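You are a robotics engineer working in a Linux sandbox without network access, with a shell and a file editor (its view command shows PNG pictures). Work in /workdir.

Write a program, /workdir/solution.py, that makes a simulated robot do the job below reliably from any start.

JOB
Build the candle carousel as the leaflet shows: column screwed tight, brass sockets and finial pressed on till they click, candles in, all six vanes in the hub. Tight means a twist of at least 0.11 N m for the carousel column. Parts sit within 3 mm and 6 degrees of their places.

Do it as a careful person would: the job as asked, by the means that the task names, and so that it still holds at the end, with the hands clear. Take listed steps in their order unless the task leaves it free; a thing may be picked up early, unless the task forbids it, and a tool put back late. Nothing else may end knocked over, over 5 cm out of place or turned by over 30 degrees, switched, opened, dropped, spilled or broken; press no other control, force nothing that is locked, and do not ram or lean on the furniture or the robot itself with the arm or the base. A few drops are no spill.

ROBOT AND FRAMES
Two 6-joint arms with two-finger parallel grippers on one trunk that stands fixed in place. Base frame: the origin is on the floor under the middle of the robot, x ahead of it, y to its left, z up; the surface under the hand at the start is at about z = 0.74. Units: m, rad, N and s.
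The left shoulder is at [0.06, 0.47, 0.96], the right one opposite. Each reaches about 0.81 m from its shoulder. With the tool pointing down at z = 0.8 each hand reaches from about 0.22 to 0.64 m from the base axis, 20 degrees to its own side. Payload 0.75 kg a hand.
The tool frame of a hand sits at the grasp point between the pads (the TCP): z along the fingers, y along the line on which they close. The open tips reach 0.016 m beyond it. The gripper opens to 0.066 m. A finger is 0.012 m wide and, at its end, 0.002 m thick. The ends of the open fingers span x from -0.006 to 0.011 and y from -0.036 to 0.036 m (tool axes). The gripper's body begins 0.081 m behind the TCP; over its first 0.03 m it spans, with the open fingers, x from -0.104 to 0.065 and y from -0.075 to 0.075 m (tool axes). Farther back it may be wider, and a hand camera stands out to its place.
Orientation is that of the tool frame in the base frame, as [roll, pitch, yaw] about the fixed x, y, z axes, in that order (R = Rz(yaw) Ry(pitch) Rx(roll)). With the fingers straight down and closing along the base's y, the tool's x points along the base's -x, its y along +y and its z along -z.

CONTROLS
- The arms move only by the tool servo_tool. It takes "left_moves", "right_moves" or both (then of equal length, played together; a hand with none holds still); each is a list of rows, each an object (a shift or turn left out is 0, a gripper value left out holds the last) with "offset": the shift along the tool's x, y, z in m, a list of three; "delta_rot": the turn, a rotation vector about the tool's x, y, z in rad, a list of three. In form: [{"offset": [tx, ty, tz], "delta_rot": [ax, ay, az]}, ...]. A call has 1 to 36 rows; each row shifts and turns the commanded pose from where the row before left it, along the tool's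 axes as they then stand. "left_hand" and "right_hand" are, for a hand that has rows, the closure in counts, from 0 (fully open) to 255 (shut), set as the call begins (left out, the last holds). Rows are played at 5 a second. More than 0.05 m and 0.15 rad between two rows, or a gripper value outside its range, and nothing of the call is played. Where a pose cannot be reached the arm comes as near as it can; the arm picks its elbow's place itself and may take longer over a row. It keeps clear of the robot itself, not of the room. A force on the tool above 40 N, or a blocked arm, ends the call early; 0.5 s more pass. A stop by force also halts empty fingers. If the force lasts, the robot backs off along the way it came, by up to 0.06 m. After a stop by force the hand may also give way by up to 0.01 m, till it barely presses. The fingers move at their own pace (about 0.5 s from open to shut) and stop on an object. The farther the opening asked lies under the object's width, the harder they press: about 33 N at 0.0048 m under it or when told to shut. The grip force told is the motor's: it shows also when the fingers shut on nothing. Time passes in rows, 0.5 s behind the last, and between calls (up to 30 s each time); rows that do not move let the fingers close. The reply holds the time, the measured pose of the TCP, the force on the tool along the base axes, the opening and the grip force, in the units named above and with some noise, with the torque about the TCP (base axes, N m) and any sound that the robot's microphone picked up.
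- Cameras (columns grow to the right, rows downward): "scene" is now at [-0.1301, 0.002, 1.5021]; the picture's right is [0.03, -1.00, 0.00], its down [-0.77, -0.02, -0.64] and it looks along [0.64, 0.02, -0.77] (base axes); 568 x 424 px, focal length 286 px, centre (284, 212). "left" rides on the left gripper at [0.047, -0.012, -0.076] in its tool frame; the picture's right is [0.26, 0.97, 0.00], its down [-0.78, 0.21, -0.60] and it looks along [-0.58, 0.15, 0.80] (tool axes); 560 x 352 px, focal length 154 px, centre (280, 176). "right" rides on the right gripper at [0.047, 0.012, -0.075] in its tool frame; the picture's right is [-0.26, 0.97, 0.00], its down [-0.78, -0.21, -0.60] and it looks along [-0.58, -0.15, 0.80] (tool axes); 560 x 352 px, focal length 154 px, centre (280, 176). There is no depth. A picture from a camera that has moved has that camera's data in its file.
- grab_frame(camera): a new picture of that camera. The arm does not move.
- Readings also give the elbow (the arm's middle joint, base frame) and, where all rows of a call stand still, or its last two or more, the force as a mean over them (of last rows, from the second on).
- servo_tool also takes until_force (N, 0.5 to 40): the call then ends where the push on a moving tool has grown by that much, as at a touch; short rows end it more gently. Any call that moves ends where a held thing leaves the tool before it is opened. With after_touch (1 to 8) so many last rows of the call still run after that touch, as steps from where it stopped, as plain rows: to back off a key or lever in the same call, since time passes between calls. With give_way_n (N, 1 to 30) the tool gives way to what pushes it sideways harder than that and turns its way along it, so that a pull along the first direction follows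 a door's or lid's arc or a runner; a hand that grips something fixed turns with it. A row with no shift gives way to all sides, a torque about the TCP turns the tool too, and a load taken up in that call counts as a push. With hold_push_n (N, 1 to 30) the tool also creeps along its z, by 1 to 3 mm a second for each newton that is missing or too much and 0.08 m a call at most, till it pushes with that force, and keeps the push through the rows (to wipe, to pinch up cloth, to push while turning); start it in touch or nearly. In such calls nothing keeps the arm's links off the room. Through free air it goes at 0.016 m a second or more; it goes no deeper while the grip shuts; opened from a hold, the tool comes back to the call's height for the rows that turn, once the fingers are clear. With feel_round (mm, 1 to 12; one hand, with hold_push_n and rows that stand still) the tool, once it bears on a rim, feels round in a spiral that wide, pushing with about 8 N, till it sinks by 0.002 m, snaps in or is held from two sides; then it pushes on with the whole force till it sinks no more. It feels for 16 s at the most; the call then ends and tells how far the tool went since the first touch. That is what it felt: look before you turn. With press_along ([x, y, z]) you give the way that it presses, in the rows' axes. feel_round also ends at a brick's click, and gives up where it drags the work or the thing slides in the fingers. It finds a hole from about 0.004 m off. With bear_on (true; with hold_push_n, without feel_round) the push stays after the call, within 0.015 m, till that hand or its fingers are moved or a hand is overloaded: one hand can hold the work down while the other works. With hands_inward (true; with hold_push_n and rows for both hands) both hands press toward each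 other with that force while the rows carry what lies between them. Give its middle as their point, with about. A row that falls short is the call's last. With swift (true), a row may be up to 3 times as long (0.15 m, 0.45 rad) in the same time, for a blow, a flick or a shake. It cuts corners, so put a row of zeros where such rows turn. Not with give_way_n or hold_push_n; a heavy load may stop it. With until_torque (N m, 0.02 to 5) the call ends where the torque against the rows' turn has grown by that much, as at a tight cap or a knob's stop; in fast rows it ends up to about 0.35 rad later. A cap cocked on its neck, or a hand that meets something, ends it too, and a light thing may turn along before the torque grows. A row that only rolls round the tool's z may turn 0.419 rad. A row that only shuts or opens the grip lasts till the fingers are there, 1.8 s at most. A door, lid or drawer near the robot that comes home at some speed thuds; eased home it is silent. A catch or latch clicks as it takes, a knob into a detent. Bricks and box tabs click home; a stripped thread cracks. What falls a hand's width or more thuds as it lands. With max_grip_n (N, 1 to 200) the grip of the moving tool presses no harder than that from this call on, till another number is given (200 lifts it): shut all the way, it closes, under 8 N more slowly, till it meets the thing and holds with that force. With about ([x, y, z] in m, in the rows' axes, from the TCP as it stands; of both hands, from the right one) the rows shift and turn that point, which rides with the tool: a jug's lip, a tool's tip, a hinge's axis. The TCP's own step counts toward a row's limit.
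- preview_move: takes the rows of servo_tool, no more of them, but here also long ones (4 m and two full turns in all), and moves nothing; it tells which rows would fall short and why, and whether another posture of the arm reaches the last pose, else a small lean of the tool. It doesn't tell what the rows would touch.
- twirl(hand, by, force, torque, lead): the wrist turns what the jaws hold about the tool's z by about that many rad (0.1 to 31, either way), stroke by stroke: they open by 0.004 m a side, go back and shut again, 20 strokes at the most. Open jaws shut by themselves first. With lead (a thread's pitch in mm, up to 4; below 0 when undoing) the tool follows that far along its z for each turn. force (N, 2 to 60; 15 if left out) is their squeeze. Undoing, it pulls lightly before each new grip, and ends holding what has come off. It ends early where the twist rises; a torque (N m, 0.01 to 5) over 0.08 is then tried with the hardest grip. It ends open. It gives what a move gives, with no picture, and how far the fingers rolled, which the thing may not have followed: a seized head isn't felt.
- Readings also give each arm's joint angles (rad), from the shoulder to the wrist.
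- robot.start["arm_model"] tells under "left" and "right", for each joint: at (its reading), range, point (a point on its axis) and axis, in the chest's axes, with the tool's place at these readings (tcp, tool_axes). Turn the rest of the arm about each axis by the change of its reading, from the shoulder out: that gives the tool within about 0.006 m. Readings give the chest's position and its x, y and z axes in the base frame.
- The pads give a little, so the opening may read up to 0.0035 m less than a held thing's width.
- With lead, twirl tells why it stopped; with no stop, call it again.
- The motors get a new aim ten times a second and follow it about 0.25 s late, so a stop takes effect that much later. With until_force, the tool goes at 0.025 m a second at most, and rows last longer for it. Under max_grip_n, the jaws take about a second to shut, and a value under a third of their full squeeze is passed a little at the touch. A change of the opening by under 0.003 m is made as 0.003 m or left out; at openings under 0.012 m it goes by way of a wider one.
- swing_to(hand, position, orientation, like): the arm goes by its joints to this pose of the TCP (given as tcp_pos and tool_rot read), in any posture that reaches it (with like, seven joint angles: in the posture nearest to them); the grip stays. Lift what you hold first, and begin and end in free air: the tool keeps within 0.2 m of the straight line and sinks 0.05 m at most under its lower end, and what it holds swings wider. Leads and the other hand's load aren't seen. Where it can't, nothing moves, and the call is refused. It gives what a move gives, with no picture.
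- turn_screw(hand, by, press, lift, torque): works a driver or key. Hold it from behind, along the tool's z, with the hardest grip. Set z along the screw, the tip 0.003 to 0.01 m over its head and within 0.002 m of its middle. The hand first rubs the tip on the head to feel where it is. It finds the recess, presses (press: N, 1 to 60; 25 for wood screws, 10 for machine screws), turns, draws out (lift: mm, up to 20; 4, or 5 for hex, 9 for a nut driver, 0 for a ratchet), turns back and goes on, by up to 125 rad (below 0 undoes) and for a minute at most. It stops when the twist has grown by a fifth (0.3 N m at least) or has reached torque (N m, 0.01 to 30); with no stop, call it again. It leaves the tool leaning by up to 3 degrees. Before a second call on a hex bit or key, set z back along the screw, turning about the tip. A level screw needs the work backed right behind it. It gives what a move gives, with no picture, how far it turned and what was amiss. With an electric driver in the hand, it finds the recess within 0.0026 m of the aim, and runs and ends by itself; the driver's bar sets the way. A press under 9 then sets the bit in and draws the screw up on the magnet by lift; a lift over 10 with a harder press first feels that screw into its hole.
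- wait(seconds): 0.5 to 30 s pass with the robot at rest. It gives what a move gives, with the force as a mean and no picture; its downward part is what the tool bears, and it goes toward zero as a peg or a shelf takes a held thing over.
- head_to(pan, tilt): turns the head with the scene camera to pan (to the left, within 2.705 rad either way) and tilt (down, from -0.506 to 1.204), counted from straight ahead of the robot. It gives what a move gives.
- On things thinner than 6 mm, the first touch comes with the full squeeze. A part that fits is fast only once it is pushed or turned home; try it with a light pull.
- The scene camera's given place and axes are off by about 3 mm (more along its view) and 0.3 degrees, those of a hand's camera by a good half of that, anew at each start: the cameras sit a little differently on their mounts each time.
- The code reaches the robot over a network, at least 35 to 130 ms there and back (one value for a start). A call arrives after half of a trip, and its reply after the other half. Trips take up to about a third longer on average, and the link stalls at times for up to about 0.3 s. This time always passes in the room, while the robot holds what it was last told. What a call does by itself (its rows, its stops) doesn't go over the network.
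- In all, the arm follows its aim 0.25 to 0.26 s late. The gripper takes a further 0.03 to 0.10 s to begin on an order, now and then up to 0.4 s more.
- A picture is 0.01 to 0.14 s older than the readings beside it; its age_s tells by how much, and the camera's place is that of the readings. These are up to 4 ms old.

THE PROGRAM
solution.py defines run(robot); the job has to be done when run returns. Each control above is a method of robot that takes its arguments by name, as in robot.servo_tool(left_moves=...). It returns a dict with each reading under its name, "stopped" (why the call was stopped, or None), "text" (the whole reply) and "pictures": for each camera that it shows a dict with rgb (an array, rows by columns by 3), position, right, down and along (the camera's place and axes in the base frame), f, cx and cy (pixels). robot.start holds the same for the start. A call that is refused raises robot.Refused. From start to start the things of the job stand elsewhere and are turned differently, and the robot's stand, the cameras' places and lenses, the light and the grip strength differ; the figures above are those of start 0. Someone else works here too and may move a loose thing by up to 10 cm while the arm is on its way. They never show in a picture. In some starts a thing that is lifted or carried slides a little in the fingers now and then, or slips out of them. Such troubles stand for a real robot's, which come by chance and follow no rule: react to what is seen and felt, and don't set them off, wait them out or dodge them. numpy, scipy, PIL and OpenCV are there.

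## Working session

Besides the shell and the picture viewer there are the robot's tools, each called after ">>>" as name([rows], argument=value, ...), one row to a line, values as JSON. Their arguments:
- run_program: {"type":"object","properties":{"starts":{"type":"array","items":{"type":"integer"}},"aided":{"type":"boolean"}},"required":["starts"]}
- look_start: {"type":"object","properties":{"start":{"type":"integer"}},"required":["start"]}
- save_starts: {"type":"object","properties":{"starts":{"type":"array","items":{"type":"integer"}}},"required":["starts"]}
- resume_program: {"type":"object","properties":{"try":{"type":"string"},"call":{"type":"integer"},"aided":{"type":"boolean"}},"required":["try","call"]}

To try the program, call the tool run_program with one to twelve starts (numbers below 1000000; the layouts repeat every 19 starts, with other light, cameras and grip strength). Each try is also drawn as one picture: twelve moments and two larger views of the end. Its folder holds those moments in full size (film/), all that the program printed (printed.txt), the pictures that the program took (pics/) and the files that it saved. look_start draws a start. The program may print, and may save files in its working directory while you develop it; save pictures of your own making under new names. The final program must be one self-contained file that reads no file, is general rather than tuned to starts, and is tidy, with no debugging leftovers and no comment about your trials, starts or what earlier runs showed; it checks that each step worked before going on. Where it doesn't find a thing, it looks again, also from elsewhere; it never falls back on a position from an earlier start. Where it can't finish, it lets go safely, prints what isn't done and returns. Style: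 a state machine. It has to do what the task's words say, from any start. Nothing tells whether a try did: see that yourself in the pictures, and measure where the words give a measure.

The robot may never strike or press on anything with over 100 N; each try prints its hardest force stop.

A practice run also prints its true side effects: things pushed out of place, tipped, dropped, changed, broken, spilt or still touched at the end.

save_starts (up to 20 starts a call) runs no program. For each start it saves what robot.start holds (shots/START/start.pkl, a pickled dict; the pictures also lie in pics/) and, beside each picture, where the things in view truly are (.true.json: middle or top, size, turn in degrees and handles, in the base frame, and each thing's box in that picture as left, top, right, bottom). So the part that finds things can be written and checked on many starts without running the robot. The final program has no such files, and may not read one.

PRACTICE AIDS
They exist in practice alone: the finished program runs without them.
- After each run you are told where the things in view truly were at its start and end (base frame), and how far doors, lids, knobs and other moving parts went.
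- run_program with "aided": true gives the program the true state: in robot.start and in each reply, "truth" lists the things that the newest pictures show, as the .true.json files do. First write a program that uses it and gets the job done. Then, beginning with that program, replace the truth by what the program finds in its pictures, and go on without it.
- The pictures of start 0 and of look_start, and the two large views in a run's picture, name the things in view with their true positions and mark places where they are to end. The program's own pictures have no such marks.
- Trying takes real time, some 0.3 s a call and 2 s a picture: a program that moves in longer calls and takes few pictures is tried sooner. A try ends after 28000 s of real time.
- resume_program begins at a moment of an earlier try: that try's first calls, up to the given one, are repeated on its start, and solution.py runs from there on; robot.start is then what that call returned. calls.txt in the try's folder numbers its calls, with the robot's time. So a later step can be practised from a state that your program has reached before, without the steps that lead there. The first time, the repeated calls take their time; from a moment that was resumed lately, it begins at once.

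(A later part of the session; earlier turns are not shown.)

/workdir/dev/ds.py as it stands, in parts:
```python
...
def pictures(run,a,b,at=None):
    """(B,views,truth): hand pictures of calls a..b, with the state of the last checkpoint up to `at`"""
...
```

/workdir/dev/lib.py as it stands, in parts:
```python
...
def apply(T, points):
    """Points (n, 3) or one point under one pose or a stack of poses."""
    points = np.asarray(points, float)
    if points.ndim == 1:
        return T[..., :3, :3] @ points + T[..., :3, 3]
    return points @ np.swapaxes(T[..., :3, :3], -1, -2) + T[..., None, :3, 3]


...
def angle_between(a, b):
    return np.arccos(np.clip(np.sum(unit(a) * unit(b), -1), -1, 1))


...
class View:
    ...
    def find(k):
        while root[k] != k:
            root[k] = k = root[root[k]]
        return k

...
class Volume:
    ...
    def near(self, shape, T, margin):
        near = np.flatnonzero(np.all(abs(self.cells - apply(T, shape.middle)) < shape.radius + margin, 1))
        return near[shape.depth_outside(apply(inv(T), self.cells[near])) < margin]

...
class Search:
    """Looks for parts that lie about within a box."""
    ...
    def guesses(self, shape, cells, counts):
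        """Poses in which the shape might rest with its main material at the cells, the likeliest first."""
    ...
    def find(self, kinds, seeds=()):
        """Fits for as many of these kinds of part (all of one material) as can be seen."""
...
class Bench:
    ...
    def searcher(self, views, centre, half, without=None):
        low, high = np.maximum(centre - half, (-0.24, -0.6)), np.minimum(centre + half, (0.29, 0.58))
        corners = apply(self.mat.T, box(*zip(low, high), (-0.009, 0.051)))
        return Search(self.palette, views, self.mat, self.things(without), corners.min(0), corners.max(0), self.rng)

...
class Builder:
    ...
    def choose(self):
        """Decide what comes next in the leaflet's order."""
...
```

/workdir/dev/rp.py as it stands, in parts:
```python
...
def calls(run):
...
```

```bash
cd /workdir/dev; cat m6_arm.py m7_way.py
```

```text
# -------------------------------------------------------------------- arms

class Trouble(Exception):
    """A step did not go as it was meant to."""


class Arm:
    """Moves one arm in true joint angles, allowing for reading errors and the joints' play."""

    STIFFNESS = np.array([43.0, 265.0, 227.0, 60.0, 60.0, 10.0])
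    SCATTER = np.array([0.7, 3.0, 4.0, 2.0, 2.5, 2.0]) / 1000
    PLAY = np.array([[-2.3, -24.4, -13.5, -2.3, -3, -2], [2.3, -0.8, -1.5, 2.3, 3, 2]]) / 1000
    JOINT_SETS = np.array(list(itertools.product((0, 1), repeat=6)))

    def __init__(self, robot, hand, rig, gripper):
        self.robot, self.hand, self.rig, self.gripper = robot, hand, rig, gripper
        self.chain = rig.chain[hand]
        self.heading, self.lag, self.heard = np.zeros(6), np.zeros(6), ''
        self.depths, self.sample, self.load, self.pace = {}, robot.start['pictures'][hand], None, 1.0
        self.note(robot.start)
        self.aim, self.goal = read_pose(robot.start, hand), self.q

    def note(self, reply):
        self.reply = reply
        self.heard += ''.join(word for word in ('snap', 'click') if word in reply.get('text', ''))
        self.readings = read_joints(reply, self.hand)
        self.opening = reply[self.hand + '_gripper_width']
        self.force = np.array(reply.get(self.hand + '_mean force', reply[self.hand + '_ft_force']))
        return reply

    @property
    def T(self):
        return self.chain.correction(self.readings) @ read_pose(self.reply, self.hand)

    @property
    def q(self):
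        rough = self.readings + self.chain.offsets(self.readings)
        fine = self.chain.inverse_near(self.T, rough)
        return fine if np.all(abs(fine - rough) < 0.01) else rough

    @property
    def play(self):
        """The least and the most that the joints' aims can differ from them while they stay at rest."""
        return self.PLAY - np.outer([0.028, 0.006], np.eye(6)[1]) * max(np.sin(self.goal[1] + 0.2), 0)

    @property
    def empty(self):
        return self.opening < 0.004

    @property
    def seat(self):
        return self.chain.seat @ pose(self.chain.error[6:9], self.chain.error[9:12])

    def lens(self, picture=None):
        """A view of this hand's camera that knows what the fingers now hide."""
        view = View(self.hand, picture or self.sample, self.readings, round(self.opening / 5e-4) * 5e-4)
        if view.opening not in self.depths:
            self.depths = dict(list(self.depths.items())[-5:])
            self.depths[view.opening] = self.gripper.finger_depths(view, self.seat)
        view.near = self.depths[view.opening]
        return view

    def look(self):
        view = self.lens(self.robot.grab_frame(camera=self.hand)['pictures'][self.hand])
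        view.T, view.hiders = self.rig.true_camera(view), [(self.load[0], self.T @ self.load[1])] if self.load else []
        return view

    def rows(self, aims):
        """Rows that take the commanded pose through these true joint angles."""
        if not np.all(self.chain.allowed(aims, -0.05)):
            raise Trouble('a pose is out of reach')
        rows = []
        for T in self.chain.forward(aims - self.chain.offsets(aims)):
            start = self.aim
            count = int(max(norm(T[:3, 3] - start[:3, 3]) / 0.048, norm(rotvec(T @ inv(start))) / 0.147)) + 1
            for k in range(count):
                step = inv(self.aim) @ blend(start, T, (k + 1) / count)
                offset, spin = step[:3, 3].round(4), rotvec(step).round(3)
                self.aim = self.aim @ pose(offset, spin)
                rows.append({'offset': offset.tolist(), 'delta_rot': spin.tolist()})
        return rows

    def send(self, rows, opening=None, **options):
        if opening is not None:
            options[self.hand + '_hand'] = int(np.clip(np.interp(opening, [0, 0.0015, 0.066], [255, 252, 0]), 0, 255))
        for first in range(0, len(rows), 36):
            self.note(self.robot.servo_tool(**{self.hand + '_moves': rows[first:first + 36]}, **options))
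            if self.reply['stopped']:
                self.aim, self.goal = read_pose(self.reply, self.hand), self.q
                raise Trouble(self.reply['stopped'])
        return self.reply

    def rest(self, count=1, **options):
        return self.send([{'offset': [0, 0, 0]}] * count, **options)

    def follow(self, path, trim=0.0, rest=0, **options):
        """Run along true joint angles through free air, leading each joint by its play."""
        aims = []
        for q in path:
            self.heading, self.goal = np.where(abs(q - self.goal) > 0.0015, np.sign(q - self.goal), self.heading), q
            self.lag = self.play.mean(0) + 0.45 * self.heading * np.ptp(self.play, axis=0) + trim
            aims.append(q + self.lag)
        return self.send(self.rows(np.array(aims)) + [{'offset': [0, 0, 0]}] * rest, **options)

    def line(self, A, B, step=0.02):
        """True joint angles along the straight way between two poses."""
        count = int(max(norm(B[:3, 3] - A[:3, 3]) / step, norm(rotvec(B @ inv(A))) / 0.12)) + 1
        return self.chain.inverse(np.array([blend(A, B, (k + 1) / count) for k in range(count)]))

    def sweep(self, a, b):
        """True joint angles along the straight way between two postures."""
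        fine = a + np.linspace(0, 1, 41)[:, None] * (b - a)
        T = self.chain.forward(fine)
        cost = np.maximum(norm(np.diff(T[:, :3, 3], axis=0)) / 0.04, norm(rotvec(T[1:] @ inv(T[:-1]))) / 0.135)
        cost = np.r_[0, np.cumsum(np.maximum(cost, abs(b - a).max() / 40 / 0.16) + 1e-9)] / (self.pace if self.load else 1)
        count = int(cost[-1]) + 1
        return a + np.interp(np.arange(1, count + 1) / count * cost[-1], cost, np.linspace(0, 1, 41))[:, None] * (b - a)

    def glide(self, T, step=0.02, **options):
        return self.follow(self.line(self.chain.forward(self.goal), T, step), **options)

    def ease(self, *poses):
        """Glide from pose to pose, making up each time for what was missed the time before."""
        self.anchor()
        trim = 0.0
        for T in poses:
            self.glide(T, 0.012, trim=trim, rest=2)
            trim = trim + 0.8 * np.clip(self.goal - self.q, -0.02, 0.02)

    def rates(self, point):
        """How a point of the tool frame moves and turns with each joint (6 x 6)."""
        T, moved = self.chain.forward(self.q), self.chain.forward(self.q + 1e-6 * np.eye(6))
        return np.c_[apply(moved, point) - apply(T, point), rotvec(moved @ inv(T))].T / 1e-6

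    def nudge(self, change, lead=0.0, rest=2):
        """Change some joints a little; the others get aims in the middle of their play, which holds them."""
        before, heading = self.q, np.sign(change)
        self.lag = self.play.mean(0) + 0.5 * heading * np.ptp(self.play, axis=0)
        aim = before + change + self.lag + lead
        self.send(self.rows(aim[None]) + [{'offset': [0, 0, 0]}] * rest)
        self.goal, self.heading = self.q, heading
        return self.q - before

    def settle(self, T, point=Gripper.TIP, within=(0.0004, 0.0012, 0.015), tries=14):
        """Bring a point of the tool frame onto its mark at T, within (across, up, turn)."""
        weight, leads = 1 / np.repeat(within, (2, 1, 3)), np.zeros((3, 6))
        for attempt in range(tries + 1):
            miss = np.r_[apply(T, point) - apply(self.T, point), rotvec(T @ inv(self.T))] * weight
            if max(norm(miss[:2]), abs(miss[2]), norm(miss[3:])) < 1 + 0.1 * attempt:
                break
            if norm(self.force) > 20:
                raise Trouble('the hand has met something')
            if attempt == tries:
                break
            if attempt % 5 == 4:
                self.anchor()
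            J = self.rates(point) * weight[:, None] * self.SCATTER
            options = J * self.JOINT_SETS[:, None]
            across = np.swapaxes(options, 1, 2)
            changes = np.linalg.solve(across @ options + 0.003 * np.eye(6), (across @ miss)[..., None])[..., 0]
            cost = norm(changes @ J.T - miss) ** 2 + 0.003 * norm(changes) ** 2 + 0.3 * self.JOINT_SETS @ np.sum(J * J, 0)
            change = (changes * self.JOINT_SETS)[1 + cost[1:].argmin()] * self.SCATTER
            ways = np.sign(change).astype(int), np.arange(6)
            short = change - self.nudge(change, leads[ways])
            leads[ways] += 0.3 * (change != 0) * np.clip(short, -3 * self.SCATTER, 3 * self.SCATTER)
        return miss / weight

    def sink(self, point, level, first=0.0025, push=0.003):
        """Lower a point of the tool frame by the shoulder alone, to a level or till it trails its aim by `push`. Gives its place."""
        aim = height = apply(self.T, point)[2]
        steps = itertools.chain([first], itertools.repeat(0.0025))
        while height > level + 0.0005 and height - aim < push:
            aim = max(min(aim, height) - next(steps), level - push - 0.0001)
            self.nudge(np.eye(6)[1] * (aim - height) / self.rates(point)[2, 1])
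            height = apply(self.T, point)[2]
        return apply(self.T, point)

    def lift(self, point, level):
        """Raise a point of the tool frame to a level by the shoulder alone."""
        for extra in (0.0005, 0.0015, 0.003, 0.005):
            short = level - apply(self.T, point)[2]
            if short > 0.0005:
                self.nudge(np.eye(6)[1] * (short + extra) / self.rates(point)[2, 1])

    def steer(self, aim, steps, rest):
        """Take the joints' aims evenly from where they are to new ones."""
        before = self.chain.inverse_near(self.aim, self.readings)
        before = before + self.chain.offsets(before)
        self.send(self.rows(np.linspace(before, aim, steps + 1)[1:]) + [{'offset': [0, 0, 0]}] * rest)

    def bear(self, T, force=(0, 0, 0), point=Gripper.TIP, steps=2, rest=1):
        """Go on to T with the lag that the joints now have, bearing on a point with a force."""
        q = self.chain.inverse(T)
        rates = (apply(self.chain.forward(q + 1e-5 * np.eye(6)), point) - apply(T, point)) / 1e-5
        self.steer(q + self.lag + rates @ np.asarray(force, float) / self.STIFFNESS, steps, rest)
        self.goal = q

    def press(self, axis, most):
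        """Press down harder and harder, keeping the fingertips over a point: up to a force, or less after a click."""
        T = self.T
        for force in (5, 10, 15, 20, 24, 28, 31, 34, 37, 40):
            drift = apply(self.T, Gripper.TIP) - axis
            T = shift(*(-0.6 * drift[:2]), self.T[2, 3] - T[2, 3]) @ T
            self.bear(T, -force * EZ, rest=2)
            log('press', force, mm(apply(self.T, Gripper.TIP) - axis), self.force, mm(self.opening), deg(angle_between(self.T[:3, 2], -EZ)), self.heard)  #dev
            if max(norm(self.force), 0.76 * force) > (0.7 * most if self.heard else most):
                break
        self.nudge(np.zeros(6), rest=1)

    def roll(self, T, force):
        """Turn the wrist on to a pose while bearing down with a force."""
        q = self.chain.inverse(T)
        aim = q + self.play.mean(0)
        aim[1] = q[1] + self.play[1, 1] - force * self.rates(np.zeros(3))[2, 1] / self.STIFFNESS[1]
        self.steer(aim, 4, 2)
        self.goal = self.q

    def resync(self):
        """Start afresh from where the arm is."""
        self.goal = self.q
        q = self.q + self.play.mean(0)
        self.aim = self.chain.forward(q - self.chain.offsets(q))
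        self.anchor()

    def anchor(self):
        """Set the commanded pose outright, since a long chain of relative rows lets it wander."""
        with contextlib.suppress(self.robot.Refused):
            self.note(self.robot.swing_to(hand=self.hand, position=self.aim[:3, 3].tolist(),
                                          orientation=Rotation.from_matrix(self.aim[:3, :3]).as_euler('xyz').tolist(),
                                          like=np.insert(self.readings, 2, 0).tolist()))

# ------------------------------------------------------ routes and lookouts

def strain(chain, q, spare=0.04):
    """How awkward postures are; infinite where the arm cannot take them with an angle to spare."""
    with np.errstate(invalid='ignore'):
        cost = (np.maximum(0, 0.9 - q[..., 2]) / 0.45) ** 2 + (np.maximum(0, 0.6 - q[..., 4]) / 0.3) ** 2 \
            + (np.maximum(0, q[..., 4] - 1.8) / 0.3) ** 2 + 0.3 * np.maximum(0, abs(q[..., 3]) - 1.2) ** 2 \
            + (np.maximum(0, q[..., 2] - 2.4) / 0.3) ** 2 + 0.02 * q[..., 5] ** 2
        fine = chain.allowed(q, spare) & (q[..., 2] > 0.36 + 1.5 * spare) & (q[..., 4] > 0.18 + spare) & (abs(q[..., 0]) < 1.9)
    return np.where(fine, cost, np.inf)


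def route(arm, space, goal, rng, slope, margin=0.022):
    """Postures to pass on a clear way to a goal posture; None if there is none.
    From the little room that there may be at its ends, the room must grow at a slope up to the margin."""
    chain, ends = arm.chain, np.array([arm.goal, goal])
    room = np.minimum(list(space.gaps(chain, ends, arm.opening, arm.load)), 0.01 + 0.06 * slope)
    levers = np.array([0.55, 0.55, 0.35, 0.12, 0.2, 0.11])

    def apart(a, b):
        return norm((a[:, None] - b) * levers)

    def clear(postures):
        needs = np.minimum(margin, np.min(room + slope * apart(postures, ends), 1) - 0.003)
        return all(gap >= need for gap, need in zip(space.gaps(chain, postures, arm.opening, arm.load), needs))

    def between(a, b):
        count = int(norm((b - a) * levers) / 0.012) + 1
        return a + rng.permutation(np.arange(0.5, count))[:, None] / count * (b - a)

    if clear(between(*ends)):
        return ends[1:]
    sizes = np.linspace(0.06, 1, 30)[:, None, None]
    steps = sizes * rng.uniform([-0.1, -0.1, 0.05], [0.1, 0.1, 0.3], (30, 2, 3))
    shifted = chain.inverse(shift(np.vstack([steps, steps * [1.6, 1.6, 0.15]])) @ chain.forward(ends))
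    drawn_in = np.linspace(*ends, 3) + sizes * rng.uniform([-0.35, -0.9, -0.1, 0, 0, 0], [0.35, -0.1, 0.7, 0, 0, 0], (30, 3, 6))
    vias = np.vstack([shifted[np.isfinite(strain(chain, shifted))], *np.clip(drawn_in, chain.LOW + 0.15, chain.HIGH - 0.05)])
    stops = np.array([*ends] + [q for q in vias if clear(q[None])])
    lengths, checked = apart(stops, stops) + 0.04, set()
    for _ in range(1500):
        before, way = csgraph.dijkstra(lengths, indices=1, return_predecessors=True)[1], [0]
        if before[0] < 0:
            break
        while way[-1] != 1:
            way.append(before[way[-1]])
        for a, b in zip(way, way[1:]):
            if (a, b) not in checked and not clear(between(stops[a], stops[b])):
                lengths[a, b] = lengths[b, a] = np.inf
                lengths[:, [a, b]] += 0.02
                break
            checked.add((a, b))
        else:
            return stops[way[1:]]
    return None


def sight(arm, tools, targets):
    """For tool poses, the targets' offsets from the camera and whether it would see them."""
    cameras = tools @ arm.seat
    local = apply(inv(cameras), targets)
    lens = arm.lens()
    pixels = local[..., :2] / np.maximum(local[..., 2:], 1e-3) * lens.f + lens.centre
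    inside = np.all(abs(pixels - lens.centre) < lens.centre - 12, -1)
    if arm.load:
        shape, H = arm.load
        inside &= ~shape.hides(H, arm.seat[:3, 3], apply(inv(tools), targets).reshape(-1, 3)).reshape(inside.shape)
    return targets - cameras[:, None, :3, 3], inside & lens.sees(pixels, local[..., 2])


def tour(arm, postures):
    """The postures in a short order, from where the arm is."""
    order = [arm.goal]
    while postures:
        order.append(postures.pop(int(np.argmin(norm((np.array(postures) - order[-1]) * [3, 3, 2, 1, 1, 1])))))
    return order[1:]


def glances(arm, space, T, targets, count, rng):
    """Postures near a tool pose, with the tool turned the same, whose pictures fix the targets' place best."""
    tools = T @ shift(rng.uniform([-0.06, -0.06, -0.07], [0.05, 0.06, 0.0], (400, 3)))
    postures = arm.chain.inverse(tools)
    keep = strain(arm.chain, postures) < strain(arm.chain, arm.chain.inverse(T)) + 1
    postures, (offsets, seen) = postures[keep], sight(arm, tools[keep], targets)
    way = unit(offsets.mean(1))
    gains = (seen.mean(1) ** 2 / norm(offsets.mean(1)) ** 2)[:, None, None] * (np.eye(3) - way[:, :, None] * way[:, None])
    known, chosen, free = 0.5 * np.eye(3), [], np.ones(len(postures), bool)
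    while len(chosen) < count and free.any():
        best = np.where(free, np.trace(np.linalg.inv(known + gains), axis1=1, axis2=2), np.inf).argmin()
        free[best] = False
        if next(space.gaps(arm.chain, postures[best][None], arm.opening, arm.load)) > 0.016:
            free &= norm(way - way[best]) > 0.12
            known = known + gains[best]
            chosen.append(postures[best])
    return tour(arm, chosen)


def lookouts(arm, space, targets, count, rng, lowest, margin=0.03):
    """Postures whose pictures together cover the targets, in a short order."""
    chain, n = arm.chain, 2500
    aims = targets[rng.integers(len(targets), size=n)]
    radial = np.arctan2(*(aims - chain.shoulder)[:, 1::-1].T)
    tools = hand_pose(aims, radial + rng.uniform(-1, 1, n), rng.uniform(0, 0.75, n), rng.uniform(-np.pi, np.pi, n))
    rays = unit(np.c_[rng.uniform(-0.7, 0.7, n), rng.uniform(-0.9, -0.2, n), np.ones(n)]) * rng.uniform(0.17, 0.36, (n, 1))
    tools = tools @ shift(-apply(arm.seat, rays))
    postures = chain.inverse(tools)
    keep = (strain(chain, postures) < 1.0) & (tools[:, 2, 3] > lowest)
    tools, postures = tools[keep], postures[keep]
    offsets, seen = sight(arm, tools, targets)
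    detail = seen * np.maximum(0, -unit(offsets)[..., 2]) ** 2 * (0.2 / np.maximum(norm(offsets), 0.2)) ** 2
    covered, chosen, open_ = np.full(len(targets), 0.15), [], np.ones(len(tools), bool)
    while len(chosen) < count and open_.any():
        best = np.where(open_, np.sum(1 / covered - 1 / (covered + detail), 1), -1).argmax()
        open_[best] = False
        if next(space.gaps(chain, postures[best][None], arm.opening, arm.load)) >= margin:
            open_ &= norm(tools[:, :3, 3] - tools[best, :3, 3]) > 0.04
            covered += detail[best]
            chosen.append(postures[best])
    return tour(arm, chosen)


class Body:
    """Both arms. One works while the other waits out at its side."""

    def __init__(self, robot, rng):
        self.robot, self.rng, self.rig, self.gripper = robot, rng, Rig(robot.start), Gripper()
        self.arms, self.busy = {hand: Arm(robot, hand, self.rig, self.gripper) for hand in HANDS}, None

    @staticmethod
    def waiting_posture(arm):
        return arm.chain.inverse(hand_pose([0.25, -0.66 * arm.chain.side, 1.05], -0.7 * arm.chain.side, 0.1))

    def travel(self, arm, posture, space, **options):
        if self.busy is not arm:
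            self.park(space)
            arm.resync()
        self.busy = arm
        if not np.isfinite(strain(arm.chain, posture, 0)):
            raise Trouble('a pose is out of reach')
        for slope in (0.25, 0.1, 0.03):
            stops = route(arm, space, posture, self.rng, slope)
            if stops is not None:
                if slope < 0.25: log('route slope', slope)  #dev
                path = [q for a, b in zip([arm.goal, *stops], stops) for q in [*arm.sweep(a, b), b]]
                return arm.follow(path[:-1], **options)
        raise Trouble('there is no clear way')

    def park(self, space):
        if self.busy:
            self.travel(self.busy, self.waiting_posture(self.busy), space)
            self.busy = None

    def look_from(self, arm, postures, space):
        views = []
        for posture in postures:
            self.travel(arm, posture, space, rest=2)
            views.append(arm.look())
        return views
```

```bash
cd /workdir/dev; cat hooks.py; cat t_det1.py; cat ds.py; cat sol.sh; cat build.sh; ls /tmp/*.pkl; ls ../runs/048_start58 ../runs/048_start58/s | head -40
```

```text
"""dev hooks, injected into lib"""
import pickle, time, os, sys, io
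import numpy as np, cv2
import lib
from lib import *
from sheet import sheet
exec(open('/workdir/dev/rec.py').read().replace("if extra: print(","if extra: log("))
class G: robot=None; f=None; t0=time.time(); quiet=False; stop=None; pics=True; echo=False; skip=()
def log(*a):
    if G.f is None: G.f=open('log.txt','a')
    line=f"{getattr(G.robot,'n',0)} "+' '.join(str(x) for x in a).replace('np.float64','').replace('  ',' ').replace('[ ','[')
    G.f.write(line+'\n'); G.f.flush()
    if G.echo: print(line)
def change(A,B,shape):
    if not shape.order: B=alike(B,A,0)
    return f"d{mm(B[:3,3]-A[:3,3])} r{deg(rotvec(B@inv(A)))}"
def draw(view,items,scale=3,centre=None,size=60):
    c=view.project(apply(items[0][1],items[0][0].middle) if centre is None else centre)[0]
    M=np.array([[scale,0,scale*(size-c[0])],[0,scale,scale*(size-c[1])]],float)
    im=cv2.warpAffine(view.rgb,M,(int(2*size*scale),)*2,flags=cv2.INTER_CUBIC)
    for k,(sh,T) in list(enumerate(items))[::-1]:
        X,px,*_=seen_edges(sh,T,view,[],most=200)
        for p in px@M[:,:2].T+M[:,2]: cv2.circle(im,tuple(np.rint(p*16).astype(int)),8,[(0,255,255),(255,0,255),(0,255,0),(80,80,255)][k%4],-1,cv2.LINE_AA,4)
    return im
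def note(tag,views,items):
    if not G.pics or not views: return
    os.makedirs('n',exist_ok=True); ims=[]
    for v in views[:4]:
        sh,T=items[0]; c=apply(T,sh.middle); size=float(np.clip(1.25*sh.radius*v.f/max(norm(c-v.eye),.03),40,170)); ims.append(draw(v,items,150/size,c,size))
    sheet(ims,4 if len(ims)>3 else len(ims),f"n/{G.robot.n:04d}_{tag}.jpg")
def describe(B):
    if not B.leg: return 'NONE'
    if B.leg.rough: L=B.leg; W=B.part.T@L.grip; return f"ROUGH {L.hand} {L.cost:.1f} @{mm(apply(inv(B.bench.mat.T),B.part.middle)[:2])} open {mm(L.opening)} lean {deg(angle_between(W[:3,2],-EZ))} y {L.grip[:3,1].round(2)}"
    steps,poses,costs=B.planner.steps; g=B.planner.grips[B.part.kind]; o=[]
    for p,k,c,s in steps:
        W=poses[p]@g.poses[c,s]
        o.append(f"{'LR'[k]}{deg(angle_between(W[:3,2],-EZ)):.0f}"+('' if p==1 else f"@{mm(apply(inv(B.bench.mat.T),poses[p][:3,3])[:2]).round().astype(int)}t{deg(angle_between(poses[p][:3,2],EZ)):.0f}")+f"({costs[p,k,c,s]:.1f})")
    return f"{B.leg.cost:.1f} w{mm(B.leg.width)} "+' '.join(o)
class Pk(pickle.Pickler):
    def persistent_id(s,o):
        if isinstance(o,Shape): return ('shape',[k for k,v in SHAPES.items() if v is o][0])
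        if o is G.robot and o is not None: return ('robot',)
        if isinstance(o,Gripper): return ('gripper',)
        if isinstance(o,Planner): return ('planner',)
def dump(B,state,path):
    keep=[(a.depths,) for a in B.body.arms.values()]
    for a in B.body.arms.values(): a.depths={}
    for v in getattr(B,'views',[]): v.cache={}
    with open(path,'wb') as f: Pk(f).dump((B,state,G.robot.n))
    for a,k in zip(B.body.arms.values(),keep): a.depths=k[0]
def restore(path,robot):
    g=Gripper()
    class Un(pickle.Unpickler):
        def persistent_load(s,i): return SHAPES[i[1]] if i[0]=='shape' else {'robot':robot,'gripper':g,'planner':None}[i[0]]
    B,state,n=Un(open(path,'rb')).load(); [a.__dict__.setdefault('pace',1.0) for a in B.body.arms.values()]; B.planner=Planner(B.body.rig,g,B.rng); B.bench.__dict__.setdefault('begun',set()); [B.__dict__.setdefault(k,v) for k,v in dict(tidy=B.sited,doubt=False,moved=set(),misses=[],unseen=np.zeros(3),jams=0,seated={s:True for s in B.bench.built}).items()]
    if robot is not None: robot.n=n
    G.robot=robot
    return B,state
def checkpoint(B,state):
    name=state.__name__; log('==',name,B.part.kind if B.part else '',f'{time.time()-G.t0:.0f}s')
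    if name in('choose','mount','screw','inspect','recover') and G.pics: os.makedirs('s',exist_ok=True); dump(B,name,f's/{G.robot.n:04d}_{name}.pkl')
    if name=='choose' and B.sited and int(os.getcwd().split('start')[-1].split('/')[0] if 'start' in os.getcwd() else -1) in G.skip:
        be=B.bench; be.parts=[p for p in be.parts if p.kind not in('socket','candle')]
    if G.stop and G.stop(B,name): raise Stop()
class Stop(Exception): pass
def truth(thing):
    L=[t for t in getattr(G.robot,'truth',None) or [] if thing.kind in t['name'].split()[-1]]
    if not L: return ''
    t=min(L,key=lambda t:norm(np.array(t['centre'])-thing.middle))
    return f"TRUE d{mm(np.array(t['centre'])-thing.middle)} tilt {t['tilt']}/{deg(angle_between(thing.T[:3,2],EZ)):.0f}"+(f" yaw {t['yaw']:.0f}/{deg(np.arctan2(thing.T[1,0],thing.T[0,0])):.0f}" if thing.shape.order else '')
for k in ('truth','log','note','change','describe','checkpoint','mm','deg'): setattr(lib,k,globals()[k])
def start(robot,path=None,stop=None):
    G.robot=robot=Recorder(robot,1 if path else 0); G.stop=stop
    try:
        if path: B,state=restore('/workdir/runs/'+path,robot); B.run(getattr(B,state))
        else: Builder(robot).run()
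    except Stop: print('stopped at',robot.n)
    print('calls',robot.n,f'{time.time()-G.t0:.0f}s cpu {time.process_time():.0f}s')
from dv import *
NAME={'column':'column','vane':'vane','socket':'socket','hub':'hub','foot':'foot','candle':'chime','finial':'finial'}
for run in (surveys()[int(sys.argv[1])::int(sys.argv[2])] if len(sys.argv[1])<3 else sys.argv[1:]):
    _,S=load(None,f'/workdir/dev/data/S_{run}.pkl'); V=S.V; mat=Thing('mat',S.mat); pal=Palette(); t0=time.time(); pal.balance(V,mat); rng=np.random.default_rng(0)
    c=mat.T[:3,3]; se=Search(pal,V[1:],mat,[Thing('racks',np.eye(4),mat),Thing('foot',S.foot),Thing('other kit',np.eye(4),mat),Thing('leaflet',pickle.load(open(f'/workdir/dev/data/L_{run}.pkl','rb')))],c+[-.24,-.6,-.009],c+[.29,.58,.039],rng)
    tr=true_things(run); ft=[t for t in tr if 'foot' in t['name']][0]; off=S.foot[:3,3]-[*ft['centre'][:2],.751]
    out=[]; line=[]
    for kinds in (['hub'],['candle']*4,['vane']*6,['column'],['socket']*4+['finial']):
        F=se.find(kinds,[(kinds[0],mat.T@T) for T in RACK_PLACES.get(kinds[0],[])])
        line.append('\n  '+kinds[0]+f''+(' MISSING' if len(F)<len(kinds) else ''))
        for f in F:
            sh=SHAPES[f.kind]; m=apply(f.T,sh.middle)-off; ts=[t for t in tr if NAME[f.kind] in t['name']]; t=min(ts,key=lambda t:norm(m-t['centre'])) if ts else None
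            e=norm(m-t['centre'])*1000 if t else 99; tilt=deg(angle_between(f.T[:3,2],EZ))
            line.append(f"{f.worth*100:.0f}"+('' if e<6 and abs(tilt-t['tilt'])<5 else f"[e{e:.0f} t{tilt:.0f}/{t['tilt']}]" if e<25 else f"[{f.kind[0]}{tilt:.0f}]"))
            out.append((f.kind,f.T,f.score))
    pickle.dump(out,open(f'/tmp/D_{run}.pkl','wb')); print(run,round(time.time()-t0),'s',' '.join(line).replace('\n',' |'))
"""datasets of recorded views"""
from hooks import *
import glob
G.pics=False; G.f=open('/dev/null','w')
class Stub:
    def __init__(s,r): s.r=r
    def grab_frame(s,camera): return s.r
def events(run,tag,count):
    """yields (n,B,views,truth,line) for log lines starting with tag"""
    L={}
    for l in open(f'/workdir/runs/{run}/log.txt'):
        if l.split(' ',1)[-1].startswith(tag): L.setdefault(int(l.split()[0]),l.strip())
    ck=sorted(glob.glob(f'/workdir/runs/{run}/s/*.pkl')); ns=[int(os.path.basename(c)[:4]) for c in ck]
    f=open(f'/workdir/runs/{run}/calls.pkl','rb'); i=-1; pics=[]; last=None
    while L and i<max(L):
        try: n,k,r=pickle.load(f)
        except Exception: break
        i+=1
        if not isinstance(r,dict): continue
        if 'left_tcp_pos' in r: last=r
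        if n=='grab_frame': pics=pics[-13:]+[(k['camera'],r,last)]
        if i in L:
            js=[j for j in range(len(ns)) if ns[j]<i or (tag=='held' and ns[j]==i and 'mount' in ck[j])]
            B,st=restore(ck[js[-1]],None); views=[]; B.state=st
            for cam,r,rep in pics[-count:]:
                p=r['pictures'][cam]
                if p['rgb'].ndim<3: p['rgb']=cv2.imdecode(p['rgb'],cv2.IMREAD_COLOR)
                arm=B.body.arms[cam]; arm.note(rep); arm.robot=Stub(r)
                if rep[cam+'_grip_force']<3: arm.load=None
                views.append(arm.look()); arm.robot=None
            tr={}
            for _,r,rep in pics[-count:]:
                for t in (r.get('truth') or rep['truth']): tr[(t['name'],tuple(np.round(np.array(t['centre'])/.004)))]=t
            yield i,B,views,list(tr.values()),L[i]
def pictures(run,a,b,at=None):
    """(B,views,truth): hand pictures of calls a..b, with the state of the last checkpoint up to `at`"""
    ck=sorted(glob.glob(f'/workdir/runs/{run}/s/*.pkl')); ck=[c for c in ck if int(os.path.basename(c)[:4])<=(at or b)] or ck[:1]
    B,st=restore(ck[-1],None); views=[]; tr={}
    with open(f'/workdir/runs/{run}/calls.pkl','rb') as f:
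        for i in range(b+1):
            n,k,r=pickle.load(f)
            if not isinstance(r,dict): continue
            if 'left_tcp_pos' in r: rep=r
            if i>=a:
                for t in r.get('truth') or []: tr[(t['name'],tuple(np.round(np.array(t['centre'])/.004)))]=t
            if n=='grab_frame' and i>=a and k['camera']!='scene':
                cam=k['camera']; p=r['pictures'][cam]; p['rgb']=cv2.imdecode(p['rgb'],cv2.IMREAD_COLOR)
                arm=B.body.arms[cam]; arm.note(rep); arm.robot=Stub(r)
                if rep[cam+'_grip_force']<3: arm.load=None
                views.append(arm.look()); arm.robot=None
    return B,views,list(tr.values())
def crops(views,p,size=60,scale=2,items=(),cols=5,out='/workdir/v/a.png'):
    vs=best_views(views,np.array([p]),2*cols)
    sheet([draw(v,list(items),scale,np.array(p),size) for v in vs],cols,out)
#!/bin/bash
# sol.sh [checkpoint|-] [max troubles] [stop expr]: installs a dev solution with a frozen copy of the library
cd /workdir/dev; ./mk.sh; python3 -c "import lib" || exit 1
P=None; [ -n "$1" ] && [ "$1" != "-" ] && P="'$1'"
cat > /workdir/solution.py <<EOT
import sys; sys.path.insert(0,'/workdir/dev')
from hooks import *
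count=[0]; G.skip=[$SKIP]
def stop(B,name):
    count[0]+=name in('recover','seek')
    return count[0]>${2:-3} or (${3:-False})
def run(robot): start(robot,$P,stop)
EOT
#!/bin/bash
# builds the self-contained program as /workdir/dev/final.py
cd /workdir/dev; ./mk.sh; grep -v '#dev$' lib.py > final.py; python3 -c "import final" && python3 -m pyflakes final.py 2>/dev/null; wc final.py; grep -nE "\b(log|note|checkpoint|truth|mm|deg)\(" final.py | grep -v "self.note\|def note"
/tmp/D_026_start1.pkl
/tmp/D_026_start18.pkl
/tmp/D_026_start3.pkl
/tmp/D_026_start4.pkl
/tmp/D_026_start7.pkl
/tmp/D_026_start9.pkl
/tmp/D_027_start0.pkl
/tmp/D_027_start10.pkl
/tmp/D_027_start12.pkl
/tmp/D_027_start13.pkl
/tmp/D_027_start2.pkl
/tmp/D_027_start5.pkl
/tmp/D_027_start8.pkl
/tmp/L_026_start1.pkl
/tmp/L_026_start18.pkl
/tmp/L_026_start3.pkl
/tmp/L_026_start4.pkl
/tmp/L_026_start7.pkl
/tmp/L_026_start9.pkl
/tmp/L_027_start0.pkl
/tmp/L_027_start10.pkl
/tmp/L_027_start12.pkl
/tmp/L_027_start13.pkl
/tmp/L_027_start2.pkl
/tmp/L_027_start5.pkl
/tmp/L_027_start8.pkl
/tmp/S_026_start1.pkl
/tmp/S_026_start18.pkl
/tmp/S_026_start3.pkl
/tmp/S_026_start4.pkl
/tmp/S_026_start7.pkl
/tmp/S_026_start9.pkl
/tmp/S_027_start0.pkl
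/tmp/S_027_start10.pkl
/tmp/S_027_start12.pkl
/tmp/S_027_start13.pkl
/tmp/S_027_start2.pkl
/tmp/S_027_start5.pkl
/tmp/S_027_start8.pkl
/tmp/cand.pkl
/tmp/col.pkl
/tmp/col2.pkl
/tmp/held.pkl
/tmp/scenes.pkl
/tmp/servo.pkl
../runs/048_start58:
calls.pkl
calls.txt
film
film.png
log.txt
n
pics
printed.txt
s
solution.py

../runs/048_start58/s:
0064_choose.pkl
0115_choose.pkl
0143_choose.pkl
0180_choose.pkl
0196_mount.pkl
0219_choose.pkl
0219_screw.pkl
0342_choose.pkl
0358_mount.pkl
0396_choose.pkl
0412_mount.pkl
0440_choose.pkl
0456_mount.pkl
0483_choose.pkl
0510_choose.pkl
0527_mount.pkl
0554_choose.pkl
0573_mount.pkl
0598_choose.pkl
0616_mount.pkl
0641_choose.pkl
0661_mount.pkl
0693_choose.pkl
0712_mount.pkl
0736_choose.pkl
0752_mount.pkl
0784_choose.pkl
```

```bash
cd /workdir/dev; head -12 ../runs/048_start58/log.txt; cat > t_58.py <<'EOF'
from ds import *
run=sys.argv[1]; n=int(sorted(glob.glob(f'/workdir/runs/{run}/s/*choose.pkl'))[0].split('/')[-1][:4])
B,views,tr=pictures(run,1,n); be=B.bench
print([(t.kind,mm(apply(inv(be.mat.T),t.middle)).round().tolist(),deg(angle_between(t.T[:3,2],EZ))) for t in be.loose if t.kind in('socket','finial')])
print([(t['name'],mm(apply(inv(be.mat.T),np.array(t['centre']))).round().tolist(),t['tilt']) for t in tr if 'socket' in t['name'] or 'finial' in t['name']])
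be.loose=[t for t in be.loose if t.kind not in('socket','finial')]
old=Search.fit
def fit(s,kind,*a,**k):
    f=old(s,kind,*a,**k); print('  ',kind,round(f.worth,2),round(f.score,2),mm(apply(inv(be.mat.T),apply(f.T,SHAPES[kind].middle))).round(),deg(angle_between(f.T[:3,2],EZ))); return f
Search.fit=fit
for seed in range(int(sys.argv[2])):
    be.rng=np.random.default_rng(seed); t0=time.time()
    se=be.searcher(views,np.zeros(2),1.0)
    F=se.find(['socket']*4+['finial']); print(seed,[(f.kind,round(f.worth,2)) for f in F],time.time()-t0)
EOF
python3 t_58.py 048_start58 2
```

```text
0 == survey 1s
64 found [('hub', (1.35))] of 1
64 found [('candle', (1.2)), ('candle', (1.19)), ('candle', (1.33)), ('candle', (1.31))] of 4
64 found [('vane', (1.34)), ('vane', (1.36)), ('vane', (1.23)), ('vane', (1.31)), ('vane', (1.16)), ('vane', (1.37))] of 6
64 found [('column', (1.15))] of 1
64 found [('socket', (1.39)), ('socket', (1.21)), ('socket', (1.22)), ('finial', (1.16)), ('socket', (1.12))] of 5
64 == choose 260s
64 == choose_site 260s
64 site [-85. -170.  0.] [(0.731), (0.407)]
64 == choose 260s
64 == clear_site 260s
64 plan vane aside ROUGH right 2.5 @[-146.4 121. ] open 33.3 lean 27.1 y [0.16 0.86 0.48]
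[('socket', [62.0, -136.0, 12.0], np.float64(0.1)), ('socket', [-158.0, -408.0, -0.0], np.float64(0.3)), ('socket', [20.0, -384.0, 11.0], np.float64(0.0)), ('finial', [171.0, -326.0, 2.0], np.float64(90.0)), ('socket', [173.0, -326.0, 3.0], np.float64(57.6))]
[('candle socket', [175.0, -316.0, 5.0], 63), ('candle socket', [24.0, -377.0, 13.0], 0), ('candle socket', [63.0, -128.0, 13.0], 0)]
   finial 1.16 0.43 [  62. -135.    5.] 89.9
   socket 1.39 0.59 [  62. -136.   12.] 0.1
   finial 1.04 0.39 [-155. -406.   -0.] 106.4
   socket 1.21 0.51 [-158. -408.   -0.] 0.3
   finial 1.01 0.37 [  19. -385.    9.] 89.9
   socket 1.22 0.54 [  20. -384.   11.] 0.0
   finial 1.34 0.55 [ -4. 116.   8.] 89.9
   socket 0.74 0.23 [  1. 116.  10.] 108.5
   finial 1.12 0.43 [ 171. -327.    2.] 90.0
   socket 1.13 0.43 [ 173. -326.    3.] 57.6
   finial 1.14 0.44 [ 172. -327.    1.] 90.1
   socket 1.13 0.43 [ 173. -326.    3.] 57.6
   finial 0.89 0.47 [-153. -399.    2.] 90.1
   socket 0.73 0.29 [-151. -404.    2.] 105.9
   finial 1.14 0.44 [ 171. -326.    2.] 90.0
   socket 1.15 0.45 [ 172. -326.    2.] 61.6
0 [('socket', np.float64(1.39)), ('socket', np.float64(1.21)), ('socket', np.float64(1.22)), ('finial', np.float64(1.34)), ('socket', np.float64(1.15))] 18.24559736251831
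   finial 1.14 0.41 [  62. -136.    5.] 90.0
   socket 1.39 0.6 [  62. -136.   12.] 0.1
   finial 1.05 0.38 [-155. -405.    0.] 103.5
   socket 1.21 0.5 [-158. -408.   -0.] 0.3
   finial 1.03 0.42 [  21. -385.    8.] 89.9
   socket 1.21 0.54 [  20. -384.   11.] 0.0
   finial 1.14 0.43 [ 172. -327.    1.] 90.1
   socket 1.13 0.43 [ 173. -326.    3.] 57.6
   finial 1.37 0.57 [ -4. 116.   8.] 90.0
   socket 0.77 0.24 [  3. 114.  11.] 109.4
   finial 1.14 0.45 [ 171. -326.    2.] 90.0
   socket 1.13 0.43 [ 173. -326.    3.] 57.6
   finial 0.89 0.38 [-158. -399.    0.] 90.1
   socket 0.74 0.3 [-152. -404.    3.] 0.1
   finial 1.14 0.45 [ 171. -326.    2.] 90.0
   socket 1.16 0.45 [ 172. -326.    3.] 60.8
1 [('socket', np.float64(1.39)), ('socket', np.float64(1.21)), ('socket', np.float64(1.21)), ('finial', np.float64(1.37)), ('socket', np.float64(1.16))] 17.684905529022217
```

```bash
cd /workdir/dev; ls -d ../runs/04*_start*/ | while read d; do [ -f $d/calls.pkl ] && [ -d $d/s ] && echo -n "$(basename $d):$(ls $d/s | head -1 | cut -c1-4) "; done; echo; cat > t_brass.py <<'EOF'
from ds import *
runs=sorted(r.split('/')[-2] for r in glob.glob('/workdir/runs/04[1-9]_start*/calls.pkl'))
for run in runs[int(sys.argv[1])::2]:
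    try:
        n=int(sorted(glob.glob(f'/workdir/runs/{run}/s/*choose.pkl'))[0].split('/')[-1][:4])
        if n>100: continue
        B,views,tr=pictures(run,1,n); be=B.bench
    except Exception as e: print(run,'skip',repr(e)[:50]); continue
    old=[t for t in be.loose if t.kind in('socket','finial')]
    be.loose=[t for t in be.loose if t not in old]
    se=be.searcher(views,np.zeros(2),1.0); o=[]
    for t in old:
        cells=se.volume.cells[se.volume.near(t.shape,t.T,0.003)]; cells=cells[be.rng.integers(len(cells),size=1500)]
        w=[se.fit(k,se.guesses(SHAPES[k],cells,[1000,700,500,500])).worth for k in('socket','finial')]
        o.append(f"{t.kind[0]}{deg(angle_between(t.T[:3,2],EZ)):.0f}:{w[0]:.2f}/{w[1]:.2f}")
    print(run,' '.join(o),flush=True)
EOF
(python3 t_brass.py 0 > /tmp/b0.txt 2>&1 &) ; python3 t_brass.py 1 > /tmp/b1.txt 2>&1; sleep 15; cat /tmp/b0.txt /tmp/b1.txt
```

```text
044_start22:0064 044_start32:0064 044_start35:0064 044_start40:0064 044_start43:0065 044_start48:0065 045_start36:0065 045_start37:0064 045_start38:0064 045_start39:0064 045_start42:0064 045_start44:0065 045_start45:0064 047_start50:0064 048_start50:0064 048_start54:0065 048_start55:0064 048_start58:0064 048_start61:0064 048_start64:0064 048_start69:0064 
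041_start21 skip IndexError('list index out of range')
042_start24 skip IndexError('list index out of range')
044_start22 s68:1.35/1.22 s0:1.45/1.02 f90:0.83/1.49 s0:1.20/0.98 s0:1.43/1.14
044_start35 s0:1.39/1.14 s0:1.45/1.15 s0:1.27/1.21 s0:1.47/1.12 f90:0.75/1.45
044_start43 s0:1.42/1.17 s110:1.41/1.13 s0:1.27/1.11 s0:1.31/1.11 f90:0.78/1.45
045_start36 s57:1.41/1.23 s110:1.39/1.13 s0:1.32/1.07 f90:0.71/1.22 s5:1.32/1.03
045_start38 s0:1.39/1.14 f90:0.88/1.54 s0:1.45/1.13 s0:1.32/1.04 s0:1.43/1.15
045_start42 s0:1.39/1.14 s0:1.30/1.07 s0:1.25/0.97 s0:1.32/1.07 f90:0.78/1.29
045_start45 s8:1.29/1.15 s8:1.35/1.18 s0:1.40/1.21 s0:1.46/1.07 f90:0.81/1.44
048_start50 s109:1.27/0.99 s110:1.32/1.07 s0:1.35/1.18 s0:1.38/1.06 f90:0.67/1.26
048_start55 s58:1.26/1.15 s110:1.20/1.12 s0:1.31/1.07 f90:0.77/1.24 s6:1.09/0.91
048_start61 s0:1.49/1.13 s0:1.48/1.12 s1:1.49/1.17 f90:0.89/1.39 s0:1.45/1.08
048_start69 s109:1.44/1.06 s109:1.36/1.08 s0:1.43/1.08 s0:1.35/1.07 f90:0.68/1.39
042_start21 skip IndexError('list index out of range')
043_start21 skip IndexError('list index out of range')
044_start32 s0:1.34/1.11 s0:1.36/1.03 s0:1.43/1.17 s0:1.36/1.06 f90:0.73/1.41
044_start40 s0:1.43/1.11 s0:1.41/1.17 s0:1.31/1.11 s0:1.46/1.08 f90:0.80/1.42
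044_start48 s0:1.45/1.06 f90:0.70/1.38 s0:1.30/1.09 s0:1.28/0.97 s109:1.23/1.05
045_start37 s0:1.39/1.18 s0:1.33/1.04 s0:1.47/1.03 s0:1.40/1.07 f90:0.76/1.48
045_start39 s62:1.37/1.22 s0:1.51/1.18 s0:1.32/1.12 f90:0.83/1.50 s0:1.41/1.10
045_start44 s0:1.49/1.20 s0:1.45/1.15 s0:1.40/1.21 s0:1.47/1.10 f64:0.68/1.42
047_start50 s109:1.29/0.96 s0:1.35/1.19 s110:1.29/1.06 s0:1.36/1.07 f90:0.69/1.29
048_start54 s0:1.43/1.16 s0:1.46/1.17 s0:1.41/1.14 s0:1.37/1.23 f90:0.77/1.43
048_start58 s0:1.39/1.15 s0:1.21/1.06 s0:1.21/1.03 f90:1.14/1.14 s58:1.13/1.14
048_start64 s9:1.24/1.15 s7:1.20/1.13 s0:1.41/1.13 s0:1.28/1.11 f90:0.74/1.43
```

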